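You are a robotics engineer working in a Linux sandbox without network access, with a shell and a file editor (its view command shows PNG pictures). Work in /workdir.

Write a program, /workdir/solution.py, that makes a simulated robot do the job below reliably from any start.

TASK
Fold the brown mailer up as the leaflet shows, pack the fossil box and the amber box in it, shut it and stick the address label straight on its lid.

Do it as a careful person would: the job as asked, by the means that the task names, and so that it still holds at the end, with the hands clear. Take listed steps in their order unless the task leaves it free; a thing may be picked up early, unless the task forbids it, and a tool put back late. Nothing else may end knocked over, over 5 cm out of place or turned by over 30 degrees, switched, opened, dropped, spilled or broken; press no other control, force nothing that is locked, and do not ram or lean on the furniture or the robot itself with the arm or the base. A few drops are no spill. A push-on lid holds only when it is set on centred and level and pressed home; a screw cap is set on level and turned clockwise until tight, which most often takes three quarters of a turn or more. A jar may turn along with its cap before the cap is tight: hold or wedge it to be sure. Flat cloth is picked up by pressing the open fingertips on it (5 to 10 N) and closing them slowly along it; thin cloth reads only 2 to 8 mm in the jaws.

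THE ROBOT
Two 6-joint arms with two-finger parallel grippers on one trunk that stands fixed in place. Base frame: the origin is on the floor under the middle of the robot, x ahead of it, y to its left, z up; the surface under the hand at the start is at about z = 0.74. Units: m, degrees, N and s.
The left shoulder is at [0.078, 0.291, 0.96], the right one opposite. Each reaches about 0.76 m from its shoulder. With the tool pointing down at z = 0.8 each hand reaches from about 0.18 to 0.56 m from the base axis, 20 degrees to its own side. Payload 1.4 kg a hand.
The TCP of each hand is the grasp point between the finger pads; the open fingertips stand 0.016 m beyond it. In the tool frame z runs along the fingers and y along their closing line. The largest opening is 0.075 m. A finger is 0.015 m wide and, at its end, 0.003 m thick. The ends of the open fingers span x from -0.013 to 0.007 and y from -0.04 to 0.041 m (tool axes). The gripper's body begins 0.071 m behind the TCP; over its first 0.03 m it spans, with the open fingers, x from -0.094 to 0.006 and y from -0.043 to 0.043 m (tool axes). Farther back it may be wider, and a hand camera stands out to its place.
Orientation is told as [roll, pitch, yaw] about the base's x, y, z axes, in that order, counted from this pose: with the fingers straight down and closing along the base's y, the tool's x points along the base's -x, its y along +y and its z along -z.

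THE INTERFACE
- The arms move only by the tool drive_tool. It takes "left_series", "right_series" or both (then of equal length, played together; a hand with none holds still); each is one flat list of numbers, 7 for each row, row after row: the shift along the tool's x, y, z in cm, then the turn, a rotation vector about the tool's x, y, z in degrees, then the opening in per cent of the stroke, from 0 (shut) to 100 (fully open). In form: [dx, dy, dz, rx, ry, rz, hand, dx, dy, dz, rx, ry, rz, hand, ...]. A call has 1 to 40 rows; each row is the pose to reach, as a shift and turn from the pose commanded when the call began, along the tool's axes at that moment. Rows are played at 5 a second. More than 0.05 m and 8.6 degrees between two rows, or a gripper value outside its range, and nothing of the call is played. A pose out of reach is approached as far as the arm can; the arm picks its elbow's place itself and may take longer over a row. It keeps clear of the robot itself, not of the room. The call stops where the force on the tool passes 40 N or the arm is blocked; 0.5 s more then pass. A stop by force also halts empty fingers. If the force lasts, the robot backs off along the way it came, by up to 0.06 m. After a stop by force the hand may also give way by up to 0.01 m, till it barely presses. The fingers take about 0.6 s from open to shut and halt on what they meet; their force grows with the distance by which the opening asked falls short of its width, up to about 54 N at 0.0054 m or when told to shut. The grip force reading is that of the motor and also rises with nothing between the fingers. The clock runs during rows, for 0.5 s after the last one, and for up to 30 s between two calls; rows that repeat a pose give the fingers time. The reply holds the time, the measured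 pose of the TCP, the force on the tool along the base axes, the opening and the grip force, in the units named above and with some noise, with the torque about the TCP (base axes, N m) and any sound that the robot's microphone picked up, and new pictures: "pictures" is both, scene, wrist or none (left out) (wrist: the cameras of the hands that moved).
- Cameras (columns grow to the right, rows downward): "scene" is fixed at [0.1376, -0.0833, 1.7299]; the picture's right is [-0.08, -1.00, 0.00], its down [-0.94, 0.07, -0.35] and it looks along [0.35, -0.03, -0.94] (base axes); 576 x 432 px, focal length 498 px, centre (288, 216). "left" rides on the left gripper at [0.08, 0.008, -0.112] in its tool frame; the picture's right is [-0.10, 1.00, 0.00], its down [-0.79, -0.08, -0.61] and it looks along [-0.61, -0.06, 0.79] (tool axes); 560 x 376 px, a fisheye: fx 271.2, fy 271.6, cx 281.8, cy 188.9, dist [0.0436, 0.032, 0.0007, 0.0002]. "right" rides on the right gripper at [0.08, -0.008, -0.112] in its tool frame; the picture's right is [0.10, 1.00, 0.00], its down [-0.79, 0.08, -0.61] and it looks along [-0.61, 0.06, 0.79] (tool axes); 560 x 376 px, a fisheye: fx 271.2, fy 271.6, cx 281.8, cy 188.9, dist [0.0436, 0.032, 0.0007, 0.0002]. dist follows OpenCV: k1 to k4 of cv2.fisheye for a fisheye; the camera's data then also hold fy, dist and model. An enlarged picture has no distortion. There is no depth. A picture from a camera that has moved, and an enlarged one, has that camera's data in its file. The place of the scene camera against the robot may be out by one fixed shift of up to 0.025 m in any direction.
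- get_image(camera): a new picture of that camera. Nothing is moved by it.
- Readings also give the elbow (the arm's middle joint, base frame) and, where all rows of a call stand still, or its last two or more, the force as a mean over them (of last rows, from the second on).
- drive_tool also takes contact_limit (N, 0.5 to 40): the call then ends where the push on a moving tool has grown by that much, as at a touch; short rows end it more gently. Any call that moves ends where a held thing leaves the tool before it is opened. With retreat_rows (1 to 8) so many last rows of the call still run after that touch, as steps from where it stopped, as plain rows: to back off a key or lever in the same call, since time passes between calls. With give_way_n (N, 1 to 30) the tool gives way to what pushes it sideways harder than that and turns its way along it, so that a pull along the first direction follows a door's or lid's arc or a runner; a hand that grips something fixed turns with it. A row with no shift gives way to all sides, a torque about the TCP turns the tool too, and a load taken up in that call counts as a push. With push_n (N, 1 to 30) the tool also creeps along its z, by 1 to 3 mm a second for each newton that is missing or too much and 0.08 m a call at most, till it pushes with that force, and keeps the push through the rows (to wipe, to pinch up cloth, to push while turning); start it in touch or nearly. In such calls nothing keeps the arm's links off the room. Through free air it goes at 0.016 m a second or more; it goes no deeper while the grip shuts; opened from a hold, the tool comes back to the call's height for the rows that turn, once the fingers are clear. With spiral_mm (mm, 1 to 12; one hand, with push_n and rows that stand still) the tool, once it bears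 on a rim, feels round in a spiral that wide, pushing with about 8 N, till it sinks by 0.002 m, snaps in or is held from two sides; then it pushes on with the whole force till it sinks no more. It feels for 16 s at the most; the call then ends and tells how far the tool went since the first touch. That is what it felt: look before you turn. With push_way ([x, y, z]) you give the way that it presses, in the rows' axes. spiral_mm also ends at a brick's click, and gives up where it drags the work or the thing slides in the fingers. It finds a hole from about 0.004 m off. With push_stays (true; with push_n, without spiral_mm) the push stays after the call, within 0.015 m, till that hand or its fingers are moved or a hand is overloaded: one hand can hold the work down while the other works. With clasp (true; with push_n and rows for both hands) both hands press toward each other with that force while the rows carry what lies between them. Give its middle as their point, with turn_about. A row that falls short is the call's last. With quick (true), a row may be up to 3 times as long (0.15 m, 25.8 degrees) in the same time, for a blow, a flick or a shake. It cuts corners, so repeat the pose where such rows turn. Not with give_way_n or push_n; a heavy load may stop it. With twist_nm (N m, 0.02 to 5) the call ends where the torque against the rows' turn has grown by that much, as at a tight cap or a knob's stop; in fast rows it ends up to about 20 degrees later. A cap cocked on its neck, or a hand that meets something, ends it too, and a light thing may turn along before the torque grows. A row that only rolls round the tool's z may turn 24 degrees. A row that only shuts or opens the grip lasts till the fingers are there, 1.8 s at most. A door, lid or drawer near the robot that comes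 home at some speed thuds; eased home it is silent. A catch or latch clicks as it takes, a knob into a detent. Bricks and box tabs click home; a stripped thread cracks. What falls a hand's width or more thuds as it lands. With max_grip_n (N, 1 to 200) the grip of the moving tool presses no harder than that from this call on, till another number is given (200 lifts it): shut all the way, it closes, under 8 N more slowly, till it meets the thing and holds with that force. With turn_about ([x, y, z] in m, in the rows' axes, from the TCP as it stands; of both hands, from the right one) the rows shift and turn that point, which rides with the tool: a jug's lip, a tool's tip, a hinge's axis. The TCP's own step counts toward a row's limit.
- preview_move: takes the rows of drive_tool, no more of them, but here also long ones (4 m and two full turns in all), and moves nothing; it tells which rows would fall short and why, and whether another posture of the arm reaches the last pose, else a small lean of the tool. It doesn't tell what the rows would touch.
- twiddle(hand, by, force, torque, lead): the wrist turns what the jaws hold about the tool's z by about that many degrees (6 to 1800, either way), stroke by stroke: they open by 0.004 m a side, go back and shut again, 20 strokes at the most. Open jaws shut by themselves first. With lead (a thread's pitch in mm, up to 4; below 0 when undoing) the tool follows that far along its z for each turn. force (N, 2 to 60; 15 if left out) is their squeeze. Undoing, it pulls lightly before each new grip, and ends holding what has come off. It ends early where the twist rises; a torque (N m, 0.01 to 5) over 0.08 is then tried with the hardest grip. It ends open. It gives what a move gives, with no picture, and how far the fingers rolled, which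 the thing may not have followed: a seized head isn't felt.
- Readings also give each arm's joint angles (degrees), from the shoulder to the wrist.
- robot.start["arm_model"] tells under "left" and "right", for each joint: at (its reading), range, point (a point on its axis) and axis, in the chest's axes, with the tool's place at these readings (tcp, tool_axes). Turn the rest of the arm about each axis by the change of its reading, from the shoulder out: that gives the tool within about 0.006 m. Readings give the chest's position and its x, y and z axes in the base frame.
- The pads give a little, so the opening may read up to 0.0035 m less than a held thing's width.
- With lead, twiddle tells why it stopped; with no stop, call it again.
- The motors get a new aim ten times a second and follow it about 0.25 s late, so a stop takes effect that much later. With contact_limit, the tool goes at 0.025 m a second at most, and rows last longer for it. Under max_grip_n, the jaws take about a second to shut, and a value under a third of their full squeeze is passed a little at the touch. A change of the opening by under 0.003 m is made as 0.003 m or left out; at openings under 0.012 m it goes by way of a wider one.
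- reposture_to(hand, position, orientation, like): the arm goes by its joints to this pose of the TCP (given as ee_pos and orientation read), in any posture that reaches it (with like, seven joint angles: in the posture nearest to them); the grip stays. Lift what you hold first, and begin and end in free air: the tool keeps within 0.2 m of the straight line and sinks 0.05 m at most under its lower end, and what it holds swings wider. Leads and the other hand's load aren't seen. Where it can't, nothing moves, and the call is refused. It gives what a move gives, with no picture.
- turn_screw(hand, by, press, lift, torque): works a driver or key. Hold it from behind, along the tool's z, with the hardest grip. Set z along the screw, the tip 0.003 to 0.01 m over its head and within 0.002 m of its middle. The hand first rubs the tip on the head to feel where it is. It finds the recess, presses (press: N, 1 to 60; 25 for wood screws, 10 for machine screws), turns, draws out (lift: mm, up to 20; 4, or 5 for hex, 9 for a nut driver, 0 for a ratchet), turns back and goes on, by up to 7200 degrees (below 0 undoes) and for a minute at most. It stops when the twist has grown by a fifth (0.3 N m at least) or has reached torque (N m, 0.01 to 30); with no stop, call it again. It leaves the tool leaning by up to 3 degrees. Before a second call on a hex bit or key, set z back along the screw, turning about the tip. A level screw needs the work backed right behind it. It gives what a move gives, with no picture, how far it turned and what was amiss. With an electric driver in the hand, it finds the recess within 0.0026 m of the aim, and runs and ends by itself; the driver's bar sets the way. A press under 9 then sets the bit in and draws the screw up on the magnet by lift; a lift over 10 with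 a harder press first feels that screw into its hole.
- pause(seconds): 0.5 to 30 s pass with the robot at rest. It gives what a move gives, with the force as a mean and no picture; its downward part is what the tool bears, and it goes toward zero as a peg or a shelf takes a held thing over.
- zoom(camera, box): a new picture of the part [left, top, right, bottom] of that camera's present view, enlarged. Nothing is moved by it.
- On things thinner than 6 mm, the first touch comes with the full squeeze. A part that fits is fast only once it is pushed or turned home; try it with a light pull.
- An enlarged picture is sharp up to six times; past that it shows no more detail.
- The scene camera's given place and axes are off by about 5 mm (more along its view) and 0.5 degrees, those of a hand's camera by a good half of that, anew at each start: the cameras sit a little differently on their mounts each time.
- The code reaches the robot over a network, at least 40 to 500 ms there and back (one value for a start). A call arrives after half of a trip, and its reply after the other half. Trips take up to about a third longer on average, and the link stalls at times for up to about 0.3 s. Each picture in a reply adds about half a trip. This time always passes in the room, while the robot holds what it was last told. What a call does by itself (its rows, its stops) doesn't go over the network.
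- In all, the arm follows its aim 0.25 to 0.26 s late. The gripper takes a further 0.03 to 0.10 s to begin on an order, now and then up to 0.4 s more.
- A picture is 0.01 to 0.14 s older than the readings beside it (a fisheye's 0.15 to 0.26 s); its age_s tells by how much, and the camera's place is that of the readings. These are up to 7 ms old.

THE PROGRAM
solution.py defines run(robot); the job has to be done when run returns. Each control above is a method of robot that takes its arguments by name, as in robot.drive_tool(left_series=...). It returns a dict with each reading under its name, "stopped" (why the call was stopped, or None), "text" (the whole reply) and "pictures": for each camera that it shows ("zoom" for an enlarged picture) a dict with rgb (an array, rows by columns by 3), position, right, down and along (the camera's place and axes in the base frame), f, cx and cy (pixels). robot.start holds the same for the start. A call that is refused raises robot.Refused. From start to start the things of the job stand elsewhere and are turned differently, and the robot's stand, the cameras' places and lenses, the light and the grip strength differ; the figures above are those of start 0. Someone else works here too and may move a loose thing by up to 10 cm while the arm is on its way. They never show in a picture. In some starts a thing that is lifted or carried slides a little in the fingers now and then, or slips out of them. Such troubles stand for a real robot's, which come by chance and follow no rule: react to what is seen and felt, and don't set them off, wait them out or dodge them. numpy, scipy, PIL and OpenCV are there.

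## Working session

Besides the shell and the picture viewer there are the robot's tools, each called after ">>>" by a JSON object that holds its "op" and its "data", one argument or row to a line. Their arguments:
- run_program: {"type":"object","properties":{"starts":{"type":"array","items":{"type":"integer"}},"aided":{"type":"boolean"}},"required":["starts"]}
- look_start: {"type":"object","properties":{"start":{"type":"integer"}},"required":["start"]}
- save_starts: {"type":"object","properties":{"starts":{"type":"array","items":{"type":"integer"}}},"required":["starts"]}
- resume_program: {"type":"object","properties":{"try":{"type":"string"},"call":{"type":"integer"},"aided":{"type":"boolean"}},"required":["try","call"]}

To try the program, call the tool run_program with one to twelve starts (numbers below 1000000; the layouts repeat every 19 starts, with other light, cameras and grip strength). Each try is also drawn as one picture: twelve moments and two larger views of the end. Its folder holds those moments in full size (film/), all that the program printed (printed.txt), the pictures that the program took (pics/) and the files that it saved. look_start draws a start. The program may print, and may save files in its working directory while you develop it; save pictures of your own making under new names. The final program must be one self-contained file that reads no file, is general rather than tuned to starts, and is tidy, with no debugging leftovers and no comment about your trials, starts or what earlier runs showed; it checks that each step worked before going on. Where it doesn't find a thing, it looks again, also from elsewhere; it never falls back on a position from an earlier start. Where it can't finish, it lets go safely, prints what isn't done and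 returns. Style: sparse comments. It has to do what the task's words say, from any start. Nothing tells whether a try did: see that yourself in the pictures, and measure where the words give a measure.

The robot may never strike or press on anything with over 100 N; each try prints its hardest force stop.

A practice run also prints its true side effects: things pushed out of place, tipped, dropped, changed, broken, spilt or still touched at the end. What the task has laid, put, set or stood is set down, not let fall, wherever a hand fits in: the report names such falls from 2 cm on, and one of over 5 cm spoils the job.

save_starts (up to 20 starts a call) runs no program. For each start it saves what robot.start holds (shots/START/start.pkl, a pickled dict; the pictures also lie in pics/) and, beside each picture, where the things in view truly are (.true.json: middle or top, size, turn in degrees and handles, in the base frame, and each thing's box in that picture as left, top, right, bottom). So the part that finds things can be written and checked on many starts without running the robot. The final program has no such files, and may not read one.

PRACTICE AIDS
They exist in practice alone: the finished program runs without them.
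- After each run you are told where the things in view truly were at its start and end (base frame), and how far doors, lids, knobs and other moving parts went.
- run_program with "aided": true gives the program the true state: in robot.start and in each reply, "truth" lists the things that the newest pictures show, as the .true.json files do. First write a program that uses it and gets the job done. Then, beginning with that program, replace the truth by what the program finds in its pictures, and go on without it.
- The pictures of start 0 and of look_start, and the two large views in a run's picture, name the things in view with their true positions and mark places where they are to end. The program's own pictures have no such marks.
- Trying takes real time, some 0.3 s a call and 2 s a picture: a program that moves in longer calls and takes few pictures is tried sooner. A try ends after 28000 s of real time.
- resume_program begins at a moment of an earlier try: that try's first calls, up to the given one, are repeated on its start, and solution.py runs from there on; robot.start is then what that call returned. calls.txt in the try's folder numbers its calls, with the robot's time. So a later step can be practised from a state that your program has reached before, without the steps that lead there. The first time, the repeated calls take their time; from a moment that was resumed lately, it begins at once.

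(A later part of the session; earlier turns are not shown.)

```bash
cd /workdir; ls; wc -l *.py tmp/*.py
```

```text
core.py
dev.py
dry.py
exp.py
kin.py
last.sh
lib0.py
lib1.py
lib2.py
lib3.py
log.txt
mk.sh
mont.py
pics
runs
shots
show.sh
solution.py
start0
tmp
vis.py
   162 core.py
    24 dev.py
    70 dry.py
   109 exp.py
    34 kin.py
    30 lib0.py
    94 lib1.py
    94 lib2.py
   106 lib3.py
    15 mont.py
   452 solution.py
   152 vis.py
   229 tmp/L.py
    26 tmp/cal1.py
    43 tmp/cal2.py
    31 tmp/cal3.py
    13 tmp/chroma.py
     9 tmp/d.py
   112 tmp/exp_old.py
    25 tmp/fing.py
    16 tmp/fing2.py
     3 tmp/fing3.py
    23 tmp/fric.py
    15 tmp/k.py
    18 tmp/lay.py
     8 tmp/ov.py
    11 tmp/pb.py
    24 tmp/rect.py
    22 tmp/rect2.py
     4 tmp/run.py
     6 tmp/run_a.py
    18 tmp/tab.py
    12 tmp/top.py
  2010 total
```

```bash
cd /workdir; cat vis.py core.py
```

```text
import numpy as np, cv2
from scipy.spatial.transform import Rotation as Rot
rad=np.radians
def Rv(v): return Rot.from_rotvec(v).as_matrix()
def rv(R): return Rot.from_matrix(R).as_rotvec()
def Rz(a): return Rv([0,0,rad(a)])
def unit(v): return v/np.linalg.norm(v,axis=-1,keepdims=True)
def frame(R=np.eye(3),p=(0,0,0)):
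    T=np.eye(4);T[:3,:3]=R;T[:3,3]=p;return T
def app(T,P): return np.asarray(P,float)@T[:3,:3].T+T[:3,3]
inv=np.linalg.inv
CARD=2.8
def _panels():
    def sym(h): return h+[(x,-y) for x,y in h[::-1]]
    notch=[(-112.6+10*np.sin(a),10*np.cos(a)) for a in rad([0,30,60,85])]
    ear=[(56,82.4),(56.4,128.4),(60,132.2),(94.8,132.2),(108.5,107),(110.2,82.4)]
    wing=[(115.5,74.7),(116.5,82),(120,90),(126,98),(135,106.5),(146,114.5),(158.8,122.2),(192.4,122.2),(208.5,74.7)]
    P={'base':(None,0,0,sym([(-54,85.6),(54,85.6)])),
       'front':('base',0,-54,sym([(-54,82.4),(-112.6,82.4)]+notch)),
       'back':('base',0,54,sym([(54,82.4),(112.9,82.4)])),
       'lid':('back',0,112.9,sym([(112.9,74.7),(216,74.7)])),
       'tuck':('lid',0,216,sym([(216,69.3),(250,69.3),(258,66.5),(265,60),(268.4,50)]))}
    for s,k in((1,'L'),(-1,'R')):
        m=lambda pts,sx=1:[(sx*x,s*y) for x,y in pts]
        tab=lambda c:[(c+9.5,207.2),(c+8,209.8),(c-8,209.8),(c-9.5,207.2)]
        P['earF'+k]=('front',1,s*82.4,m(ear,-1));P['earB'+k]=('back',1,s*82.4,m(ear))
        P['wing'+k]=('lid',1,s*74.7,m(wing))
        P['outer'+k]=('base',1,s*85.6,m([(-54,85.6),(-55,90),(-55,144.7),(55,144.7),(55,90),(54,85.6)]))
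        P['top'+k]=('outer'+k,1,s*144.7,m([(-51,144.7),(51,144.7),(51,151.5),(-51,151.5)]))
        P['inner'+k]=('top'+k,1,s*151.5,m([(-51,151.5),(51,151.5),(48,207.2)]+tab(28)+tab(-28)+[(-48,207.2)]))
    return P
PANELS=_panels(); NAMES=list(PANELS)
SLOTS=[[(x+a*11.1,y+b*2.15) for a,b in((-1,-1),(1,-1),(1,1),(-1,1))] for x in(-28.2,28.2) for y in(-78.7,78.7)]
MAP=np.full((1700,1800),-1,np.int16)
def _cell(P): return (np.asarray(P)[...,:2]+[130,225])*4
for i,n in enumerate(NAMES): cv2.fillPoly(MAP,[np.round((_cell(PANELS[n][3])[:,::-1]-.5)*16).astype('i4')],i,shift=4)
for sl in SLOTS: cv2.fillPoly(MAP,[np.round((_cell(sl)[:,::-1]-.5)*16).astype('i4')],-1,shift=4)
def panel_at(P):
    c=np.clip(np.nan_to_num(_cell(P)),0,[1699,1799]).astype(int); return MAP[c[...,0],c[...,1]]
def fold(ang):
    T={}
    for n,(par,ax,at,_) in PANELS.items():
        if par is None: T[n]=np.eye(4);continue
        a=rad(ang.get(n,0))*np.sign(at); c,s=np.cos(a),np.sin(a)
        R=np.eye(3);R[ax,ax]=R[2,2]=c;R[2,ax]=s;R[ax,2]=-s
        p=np.array([0,0,CARD/2]);p[ax]=at
        T[n]=T[par]@frame(R,p-R@p)
    return T
def _edges(step=5):
    E=[]
    for i,poly in [(i,PANELS[n][3]) for i,n in enumerate(NAMES)]+[(0,s) for s in SLOTS]:
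        poly=np.array(poly,float)
        for a,b in zip(poly,np.roll(poly,-1,0)):
            L=np.linalg.norm(b-a);k=int(round(L/step))
            for t in(np.arange(k)+.5)/max(k,1):
                p=a+(b-a)*t;d=(b-a)/L;n=np.array([d[1],-d[0]])
                if panel_at(p+n*.8)==i:n=-n
                E.append([i,*p,*n,panel_at(p+n*.8),panel_at(p+n*3.2)])
    return np.array(E)
EDGES=_edges()
def cast(T,eye,dirs,skip=None):
    best=np.full(dirs.shape[:-1],np.inf);who=np.full(best.shape,-1)
    for i,n in enumerate(NAMES):
        Ti=inv(T[n]);o=app(Ti,eye);d=dirs@Ti[:3,:3].T
        t=(CARD/2-o[2])/np.where(abs(d[...,2])<1e-9,1e-9,d[...,2])
        ok=(t>0)&(t<best)&(panel_at(o+t[...,None]*d)==i)
        if skip is not None: ok&=skip!=i
        best=np.where(ok,t,best);who[ok]=i
    return best,who
class Cam:
    def __init__(s,c):
        U,_,V=np.linalg.svd(np.c_[c['right'],c['down'],c['along']])
        s.T=frame(U@V,np.array(c['position'])*1000);s.rgb=c['rgb']
        s.f=np.array([c['f'],c.get('fy',c['f'])]);s.c=np.array([c['cx'],c['cy']])-.5
        s.k=c.get('dist') if c.get('model')=='fisheye' else None
        L=np.log(cv2.GaussianBlur(s.rgb.astype('f4'),(0,0),.7)+4)
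        s.feat=np.dstack([L[...,0]-L[...,2],L.mean(2),L[...,0]-L[...,1]])
    def px(s,P):
        xy=P[...,:2];z=P[...,2:]
        if s.k is None: return s.c+s.f*xy/np.maximum(z,1e-3)
        r=np.linalg.norm(xy,axis=-1,keepdims=True)+1e-9;t=np.arctan2(r,z);u=t*t;k=s.k
        return s.c+s.f*xy/r*t*(1+u*(k[0]+u*(k[1]+u*(k[2]+u*k[3]))))
    def ray(s,uv):
        m=(np.asarray(uv,float)-s.c)/s.f
        if s.k is None: return unit(np.concatenate([m,np.ones_like(m[...,:1])],-1))
        r=np.linalg.norm(m,axis=-1,keepdims=True)+1e-9;t=r.copy();k=s.k
        for _ in range(8):u=t*t;t=r/(1+u*(k[0]+u*(k[1]+u*(k[2]+u*k[3]))))
        return np.concatenate([m/r*np.sin(t),np.cos(t)],-1)
    def sample(s,uv,img=None):
        uv=np.clip(uv,-1e4,1e4).astype('f4')
        return cv2.remap(s.feat if img is None else img,uv[...,0],uv[...,1],cv2.INTER_LINEAR,borderMode=cv2.BORDER_REPLICATE)
    def inside(s,uv,m=2):
        h,w=s.rgb.shape[:2];return (uv[...,0]>m)&(uv[...,0]<w-1-m)&(uv[...,1]>m)&(uv[...,1]<h-1-m)
def flat_edges(eye):
    E=EDGES[(EDGES[:,5]<0)&(EDGES[:,6]<0)]
    n=np.c_[E[:,3:5],0*E[:,0]];P=np.c_[E[:,1:3],0*E[:,0]]
    P[:,2]=np.where(((eye-P)*n).sum(1)>0,0,CARD)
    return P,n,E
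def flat_match(cam,C,w):
    P,n,E=flat_edges(inv(C)[:3,3]);t=np.c_[n[:,1],-n[:,0],n[:,2]]
    Pc=app(C,P);uv=cam.px(Pc);d=unit(cam.px(app(C,P+t*.5))-uv);N=np.c_[d[:,1],-d[:,0]]
    N*=np.sign(((cam.px(app(C,P+n*.5))-uv)*N).sum(1))[:,None]
    ok=cam.inside(uv,4)&(Pc[:,2]>20)&(unit(inv(C)[:3,3]-P)[:,2]>.3)
    P,uv,d,N=P[ok],uv[ok],d[ok],N[ok]
    if len(P)<10: return None
    s=np.arange(-w-3,w+3.1,.5)
    prof=np.mean([cam.sample(uv[:,None]+N[:,None]*s[:,None]+d[:,None]*a) for a in(-2,-1,0,1,2)],0)
    ch=prof[...,0];card=np.median(ch[:,0])
    g=(ch[:,4:]-ch[:,:-4])[:,4:-4];lo=ch[:,:-12]
    g=g*(abs(lo-card)<.12)
    k=(g*np.exp(-.5*(s[6:-6]/w)**2)).argmax(1);i=np.arange(len(k));kk=np.clip(k,1,g.shape[1]-2)
    a,b,c=g[i,kk-1],g[i,kk],g[i,kk+1];off=s[6:-6][kk]+.5*np.clip(.5*(a-c)/np.minimum(a-2*b+c,-1e-6),-1,1)
    ok=(b>.025)&(k==kk)
    return P[ok],(uv+N*off[:,None])[ok],N[ok],len(P)
def twist(x): return frame(Rv(x[3:]/200),x[:3])
def fit_cam(cam,C,ws=(25,18,12,8,5,3,2,2),prior=.02):
    for w in ws:
        m=flat_match(cam,C,w)
        if m is None or len(m[0])<12: return None
        P,uv,N,n=m
        for it in range(4):
            Pc=app(C,P);res=lambda x:((cam.px(app(twist(x),Pc))-uv)*N).sum(1)
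            r=res(np.zeros(6));J=np.array([(res(e*.01)-r)/.01 for e in np.eye(6)]).T
            W=1/(1+(r/max(.4,w/5))**2)**2
            H=J.T@(J*W[:,None]);C=twist(-np.linalg.solve(H+np.eye(6)*prior*w,J.T@(W*r)))@C
    return C,(abs(r)<.8).sum(),n,H,(P,uv,N,r)
def draw(cam,C,ang={},sc=2):
    im=cv2.resize(cam.rgb[:,:,::-1],None,fx=sc,fy=sc,interpolation=cv2.INTER_CUBIC)
    T=fold(ang);eye=inv(C)[:3,3]
    for i,n in enumerate(NAMES):
        E=EDGES[EDGES[:,0]==i];z=CARD if app(inv(T[n]),eye)[2]>CARD/2 else 0
        P=app(T[n],np.c_[E[:,1:3],E[:,0]*0+z]);t,_=cast(T,eye,P-eye,np.full(len(P),i))
        for u in cam.px(app(C,P[t>1-3/np.linalg.norm(P-eye,axis=1)])):
            if abs(u).max()<5000: cv2.circle(im,tuple(np.round((u+.5)*sc-.5).astype(int)),1,(255,255,0),-1)
    return im
def densify(P,step):
    P=np.asarray(P,float);d=np.r_[0,np.cumsum(np.linalg.norm(np.diff(P,axis=0),axis=1))]
    return np.array([np.interp(np.arange(0,d[-1],step),d,c) for c in P.T]).T
FINGER_OUTLINE=densify([(-22.5,0,-1),(-17.2,0,5.6),(-13.6,0,9.8),(-9,0,14.4),(-6,0,16.2),(2.5,0,16.4),(4,1.2,16),(4,2.1,15.5),(4,5.7,-4)],1)
def camera_place(cam,mount,width):
    rows,rhs=[],[]
    for side in(-1,1):
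        at=lambda P:cam.px(app(inv(mount),(np.array(P)+[0,width/2,0])*[1,side,1]))
        uv=at(FINGER_OUTLINE);t=unit(np.gradient(uv,axis=0));n=np.c_[t[:,1],-t[:,0]]*side;shift=np.zeros(2)
        for reach,step in((50,2),(3,.25)):
            g=np.arange(-reach,reach+.1,step);S=shift+np.stack(np.meshgrid(g,g),-1).reshape(-1,1,2)
            d=cam.sample(uv+S+n*step/2+n)[...,0]-cam.sample(uv+S-n*step/2-n)[...,0]
            score=np.tanh(d/.3).mean(1);shift=S[score.argmax(),0]
        d=mount[:3,:3]@cam.ray(at([4,1.2,16])+shift);A=np.eye(3)-np.outer(d,d)
        rows.append(A);rhs.append(A@[4,side*(width/2+1.2),16])
    A,y=np.vstack(rows),np.concatenate(rhs);o=np.linalg.lstsq(A,y,rcond=None)[0]
    return o,np.abs(A@o-y).max(),score.max()
import pickle
np.set_printoptions(precision=1,suppress=True,linewidth=200)
norm=np.linalg.norm
UP=np.array([0,0,1.])
R0=np.diag([-1.,1,-1])
def Rx(a): return Rv([rad(a),0,0])
def Ry(a): return Rv([0,rad(a),0])
def ori(yaw,pitch=0,roll=0): return Rz(yaw)@Rx(roll)@Ry(-pitch)@R0
JI=[0,1,3,4,5,6]
STIFF=np.array([80,80,80,10,10,10.])
FLEX=rad([.06,.05,.07,.5,.3,.2]);PLAY=rad([-.19,-.05,-.05,0,-.1,-.1]);QMID=np.array([0,.7,1.5,.7,1.57,0])
class Kin:
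    def __init__(s,m):
        chest=np.array([0,0,960.])
        s.at=rad(m['at'])[JI]; s.lim=rad(m['range'])[JI]
        s.pt=np.array(m['point'])[JI]*1000+chest; s.ax=unit(np.array(m['axis'])[JI])
        U,_,V=np.linalg.svd(np.array(m['tool_axes']).T); s.T=frame(U@V,np.array(m['tcp'])*1000+chest)
    def fk(s,q):
        R=np.eye(3);t=np.zeros(3);P=[];A=[]
        for pt,ax,Ri in zip(s.pt,s.ax,Rv(s.ax*(q-s.at)[:,None])):
            P.append(R@pt+t);A.append(R@ax);t=t+R@(pt-Ri@pt);R=R@Ri
        return frame(R,t)@s.T,np.array(P),np.array(A)
    def ik(s,T,q):
        q=q.copy()
        for it in range(60):
            T0,P,A=s.fk(q);J=np.vstack([np.cross(A,T0[:3,3]-P).T,A.T*200])
            e=np.r_[T[:3,3]-T0[:3,3],rv(T[:3,:3]@T0[:3,:3].T)*200]
            if np.abs(e).max()<.01:break
            d=np.linalg.solve(J.T@J+10*np.eye(6),J.T@e); q=np.clip(q+d*min(1,.4/np.abs(d).max()),*s.lim.T);q[2]=max(q[2],.3)
        return q,norm(e)<.5 and np.minimum(q-s.lim[:,0],s.lim[:,1]-q).min()>.02 and q[2]>rad(32)
    def loads(s,q,p,F):
        T,P,A=s.fk(q);g=np.zeros(6)
        for m,c,k in((1.2,(P[1]+P[2])/2,2),(1,(P[2]+P[3])/2,3),(.45,P[3]*.3+P[4]*.7,4),(.4,P[5],5),(.7,app(T,[-40,0,-90]),6)):
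            g[:k]-=np.cross(A[:k],c-P[:k])[:,2]*m*.0098
        return g,np.cross(A,p-P)@F/1000
def tipoff(g,side): return np.array([-2,side*g/2,16.])
class P:
    def __init__(s,p,R,g=0,side=0,F=(0,0,0)): s.p=np.array(p,float);s.R=R;s.g=g;s.side=side;s.F=np.array(F,float)
    def T(s): return frame(s.R,s.p-s.R@tipoff(s.g,s.side))
    def moved(s,M): return P(app(M,s.p),M[:3,:3]@s.R,s.g,s.side,M[:3,:3]@s.F)
    def on(s,side): return P(app(s.T(),tipoff(s.g,side)),s.R,s.g,side,s.F)
    def to(s,o,t): return P(s.p+(o.p-s.p)*t,s.R@Rv(rv(s.R.T@o.R)*t),s.g+(o.g-s.g)*t,o.side,s.F+(o.F-s.F)*t)
    def but(s,d=0,**k): return P(**{'p':s.p+d,'R':s.R,'g':s.g,'side':s.side,'F':s.F,**k})
    def having(s,**ang): s.ang=ang;return s
ARM_SIGMA=np.r_[rad([1.8]*6),rad([.8]*6),FLEX*.7,rad([.2,.15,.15,.25,.2,.2]),[.7]*3,[1.]*3]
class Arm:
    def __init__(s,h,r,x):
        s.h=h;s.K=Kin(r['arm_model'][h]);s.x=x;s.dir=np.zeros(6);s.goal=P([0,0,0],R0);s.read(r)
        s.cmd=s.Tr;s.tau=np.zeros(6);s.qt=s.q;s.q_look=s.q;s.here();s.lag=np.tile(rad([.28,.85,.65,.55,.45,.45]),(2,1))
        s.mount=inv(s.Tr)@Cam(r['pictures'][h]).T;s.mount[:3,3]=[80,8 if h=='left' else -8,-112]
    def read(s,r):
        h=s.h;s.Tr=frame(Rot.from_euler('xyz',r[h+'_orientation'],degrees=True).as_matrix()@R0,np.array(r[h+'_ee_pos'])*1000)
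        s.w=r[h+'_gripper_width']*1000;s.q=s.K.ik(s.Tr,rad(r[h+'_joint angles'])[JI])[0];s.F=np.array(r[h+'_force'])
    def slip(s,q):
        g,t=s.K.loads(q,s.goal.p,s.goal.F);B=np.hstack([np.diag(v) for v in(np.ones(6),q-QMID,g-t,np.ones(6))])
        return B@s.x[:24]+FLEX*(g-t)+PLAY*s.dir,B,t
    def pose(s): return s.K.fk(s.q+s.slip(s.q)[0])
    def here(s):
        T=s.pose()[0];w=s.goal;g=w.g if w.p.any() else min(s.w,75);s.qt=s.q+s.slip(s.q)[0]
        s.goal=P(app(T,tipoff(g,w.side)),T[:3,:3],g,w.side,w.F)
    def force(s):
        T,Pt,A=s.pose();p=app(T,tipoff(s.goal.g,s.goal.side));J=np.cross(A,p-Pt)
        return s.goal.F+np.linalg.solve(J.T@(J/STIFF[:,None])/1000,s.goal.p-p)
    def camera(s):
        T,Pt,A=s.pose();tip=frame(p=[0,0,16]);C=T@tip@twist(s.x[24:])@inv(tip)@s.mount;R=T[:3,:3]
        return C,np.c_[screws(A,Pt,C)@s.slip(s.q)[1],shifts(R.T,C),screws(R.T,app(T,[0,0,16]),C)/200]
    def aim(s,w):
        q,ok=s.K.ik(w.T(),s.qt);s.goal=w;t=s.slip(q)[2]
        s.dir=np.clip(s.dir+(q-s.qt+.15*(t-s.tau)/STIFF)/rad(.1),-1,1);s.qt=q;s.tau=t
        d,_,t=s.slip(q-s.slip(q)[0]);s.qd=q-d
        return s.K.fk(s.qd+s.dir*np.where(s.dir>0,*s.lag)+t/STIFF)[0],ok
def screws(A,Pt,C): return np.vstack([(np.cross(A,C[:3,3]-Pt)@C[:3,:3]).T,(A@C[:3,:3]).T*200])
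def shifts(A,C): return np.vstack([(A@C[:3,:3]).T,np.zeros((3,len(A)))])
def fit_prior(cam,C0,S,ws):
    x=ws[0];W0=inv(S)
    for w in ws[1]:
        m=flat_match(cam,twist(x)@C0,w)
        if m is None or len(m[0])<12: return None
        Pt,uv,N,n=m;Pc=app(C0,Pt);res=lambda x:((cam.px(app(twist(x),Pc))-uv)*N).sum(1)
        for it in range(3):
            r=res(x);J=np.array([(res(x+e*.01)-r)/.01 for e in np.eye(6)]).T
            sg=max(.4,w/5);W=1/(1+(r/sg)**2)**2/(3*sg)**2
            H=J.T@(J*W[:,None]);x=x-np.linalg.solve(H+W0,J.T@(W*r)+W0@x)
    return (abs(r)<.8).sum()-x@W0@x/2,x,H,n
TRUE_NAMES={'front wall':'front','back wall':'back','lid':'lid','tuck flap':'tuck',**{f'{a} {b}':c+a[0].upper() for a in('left','right') for b,c in(('front ear','earF'),('back ear','earB'),('lid wing','wing'),('outer wall','outer'),('wall top','top'),('inner wall','inner'))}}
class B:
    def __init__(s,robot):
        s.r=robot; s.last=robot.start; s.log=open('log.txt','w')
        s.x=np.zeros(69);s.P=np.diag(np.r_[1,1,rad(.5),[12]*3,[1.7]*3,ARM_SIGMA,ARM_SIGMA]**2)
        s.A={h:Arm(h,s.last,s.x[k:k+30]) for h,k in(('left',9),('right',39))}
        s.ang={};s.sc=Cam(s.last['pictures']['scene']); s.T={}; s.truth(s.last); s.locate()
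    def locate(s): m=s.T['brown mailer']; s.x[:3]=m['centre'][0]*1000,m['centre'][1]*1000,rad(m['yaw']+90)
    @property
    def M(s): return frame(Rv(UP*s.x[2]),[*s.x[:2],740])
    def p(s,*a): print(*a,file=s.log,flush=True)
    def truth(s,r):
        t=r.get('truth',[]); t=t['things'] if isinstance(t,dict) else t
        s.now={x['name']:x for x in t}; s.T.update(s.now)
    def angles(s):
        m=s.now.get('brown mailer',{})
        s.p('   t',s.last['clock'],m.get('centre'),m.get('yaw',-90)+90,m.get('tilt'),' '.join(f"{TRUE_NAMES.get(k[13:],k[13:])}={x['now']:.0f}" for k,x in sorted(s.now.items()) if abs(x.get('now',0))>.9))
    def zoom(s,Pt=(0,0,30),w=200):
        u=s.sc.px(app(inv(s.sc.T)@s.M,Pt)); u=np.clip(u,[w/2,w*3/8],[576-w/2,432-w*3/8])
        r=s.r.zoom(camera='scene',box=[float(u[0]-w/2),float(u[1]-w*3/8),float(u[0]+w/2),float(u[1]+w*3/8)]); s.truth(r); s.angles(); return r
    def pic(s,c):
        r=s.r.get_image(camera=c); s.truth(r); s.angles(); return r
    def tip(s,h): a=s.A[h]; return app(inv(s.M)@a.pose()[0],tipoff(a.w,a.goal.side))
    def tips(s,h):
        a=s.A[h];c=Cam(s.r.zoom(camera=h,box=[175,70,390,285])['pictures']['zoom'])
        a.mount[:3,3],e,sc=camera_place(c,a.mount,a.w);s.p('mount',h,a.mount[:3,3],round(e,2),sc)
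    def look(s,h,quiet=False):
        a=s.A[h];k=9+30*(h=='right');r=s.r.get_image(camera=h);s.truth(r);c=Cam(r['pictures'][h]);old=s.tip(h)
        C,Ja=a.camera();J=np.zeros((6,69));J[:,k:k+30]=-Ja;J[:,:2]=shifts(np.eye(3)[:2],C);J[:,2:3]=screws(UP[None],s.M[:3,3],C)
        S=J@s.P@J.T+np.eye(6)*.1;C0=inv(C)@s.M;e,V=np.linalg.eigh(S);wide=e[-1]>25
        starts=[np.zeros(6)]+[V[:,i]*e[i]**.5*sg for i in(-1,-2,-3) for sg in(-1.3,1.3) if e[i]>25]
        F=[f for f in[fit_prior(c,C0,S,(x,(25,18,12,8,5,3,2,2) if wide else(10,6,4,3,2,2))) for x in starts] if f]
        if not F: s.p('look failed',h);return
        sc,x,H,n=max(F,key=lambda f:f[0]);G=s.P@J.T@inv(S);s.x+=G@x;s.P-=G@(S-inv(H+inv(S)))@G.T;a.here()
        if not quiet:s.p('look',h,round(sc),n,'moved',s.tip(h)-old,'M',s.x[:2],np.degrees(s.x[2:3]))
    def go(s,step=30,hold=0,left=None,right=None,tag='',free=False,quiet=False,**kw):
        T={h:[w.moved(s.M) for w in(t if isinstance(t,list) else [t])] for h,t in(('left',left),('right',right)) if t is not None}
        rows={h:[] for h in T}; cur={h:s.A[h].goal for h in T};q0={h:s.A[h].qt for h in T};K=len(next(iter(T.values())))
        for k in range(K):
            n=1
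            for h in T:
                w=T[h][k];c=cur[h]=cur[h].on(w.side)
                n=max(n,norm(w.p-c.p)/step,np.degrees(norm(rv(c.R.T@w.R)))/5.5,norm(w.F-c.F)/2.5,norm(w.T()[:3,3]-c.T()[:3,3])/32)
            n=int(np.ceil(n));ts=np.r_[1:n,[n-.35,n-.1] if k==K-1 and step>10 else [],n]/n
            for h in T: rows[h]+=[cur[h].to(T[h][k],t) for t in ts]; cur[h]=T[h][k]
        for h in T:
            rows[h]+=rows[h][-1:]*hold;A=s.A[h];k=27+30*(h=='right')
            d=np.exp(-norm(A.K.ik(rows[h][-1].T(),A.qt)[0]-A.qt)/.3)
            s.x[k:k+6]*=d;s.P[k:k+6]*=d;s.P[:,k:k+6]*=d;s.P[k:k+6,k:k+6]+=np.diag(ARM_SIGMA[18:24]**2)*(1-d*d)
        for i in range(0,len(rows[h]),40):
            a={}
            for h in T:
                A=s.A[h];C=inv(A.cmd);L=a[h+'_series']=[]
                for w in rows[h][i:i+40]:
                    A.cmd,ok=A.aim(w);D=C@A.cmd
                    if not ok:raise RuntimeError(('IK',h,tag,w.moved(inv(s.M)).p,np.degrees(A.qt)))
                    L+=[float(x) for x in(*D[:3,3]/10,*np.degrees(rv(D[:3,:3])),np.clip(w.g/.75,0,100))]
            s.last=s.r.drive_tool(**a,**kw)
            for A in s.A.values():A.read(s.last)
            ex=[l for l in s.last['text'].split('\n') if not l.startswith(('left_','right_','clock','chest','left joints','right joints','truth','stops so far'))]
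            if ex: s.p('   TEXT',str(ex)[:300])
            if s.last['stopped'] or 'out of reach' in s.last['text']: raise RuntimeError(str(ex))
        for h in T:
            A=s.A[h];Mi=inv(s.M);w=A.goal.moved(Mi)
            if free:
                for i,sg in enumerate((1,-1)):A.lag[i]+=np.where(A.dir==sg,(A.qd-A.q)*sg*free,0)
            if not quiet:s.p(tag,h[0],'t',s.last['clock'],'want',w.p,'err',s.tip(h)-w.p,'rot',np.degrees(Mi[:3,:3]@rv(A.pose()[0][:3,:3]@A.goal.R.T)),'F',Mi[:3,:3]@A.force(),'w',round(A.w,1))
        if 'pictures' in kw: s.truth(s.last); s.angles()
        return s.last
    def force(s,h): return s.M[:3,:3].T@s.A[h].force()
    def track(s,h,path,extra=(0,0,0),cap=6,gain=.8,quiet=False,**kw):
        extra=np.array(extra,float)
        for w in path:
            u=w.F/max(norm(w.F),1e-6);extra=extra-u*(u@extra);extra*=min(1,cap/max(norm(extra),1e-6))
            s.go(**{h:w.but(F=w.F+extra)},step=8,quiet=True,**kw)
            extra=extra+gain*(s.force(h)-w.F-extra)
            if not quiet:s.p('   ',w.p,'err',s.tip(h)-w.p,'F',s.force(h))
        return extra
```

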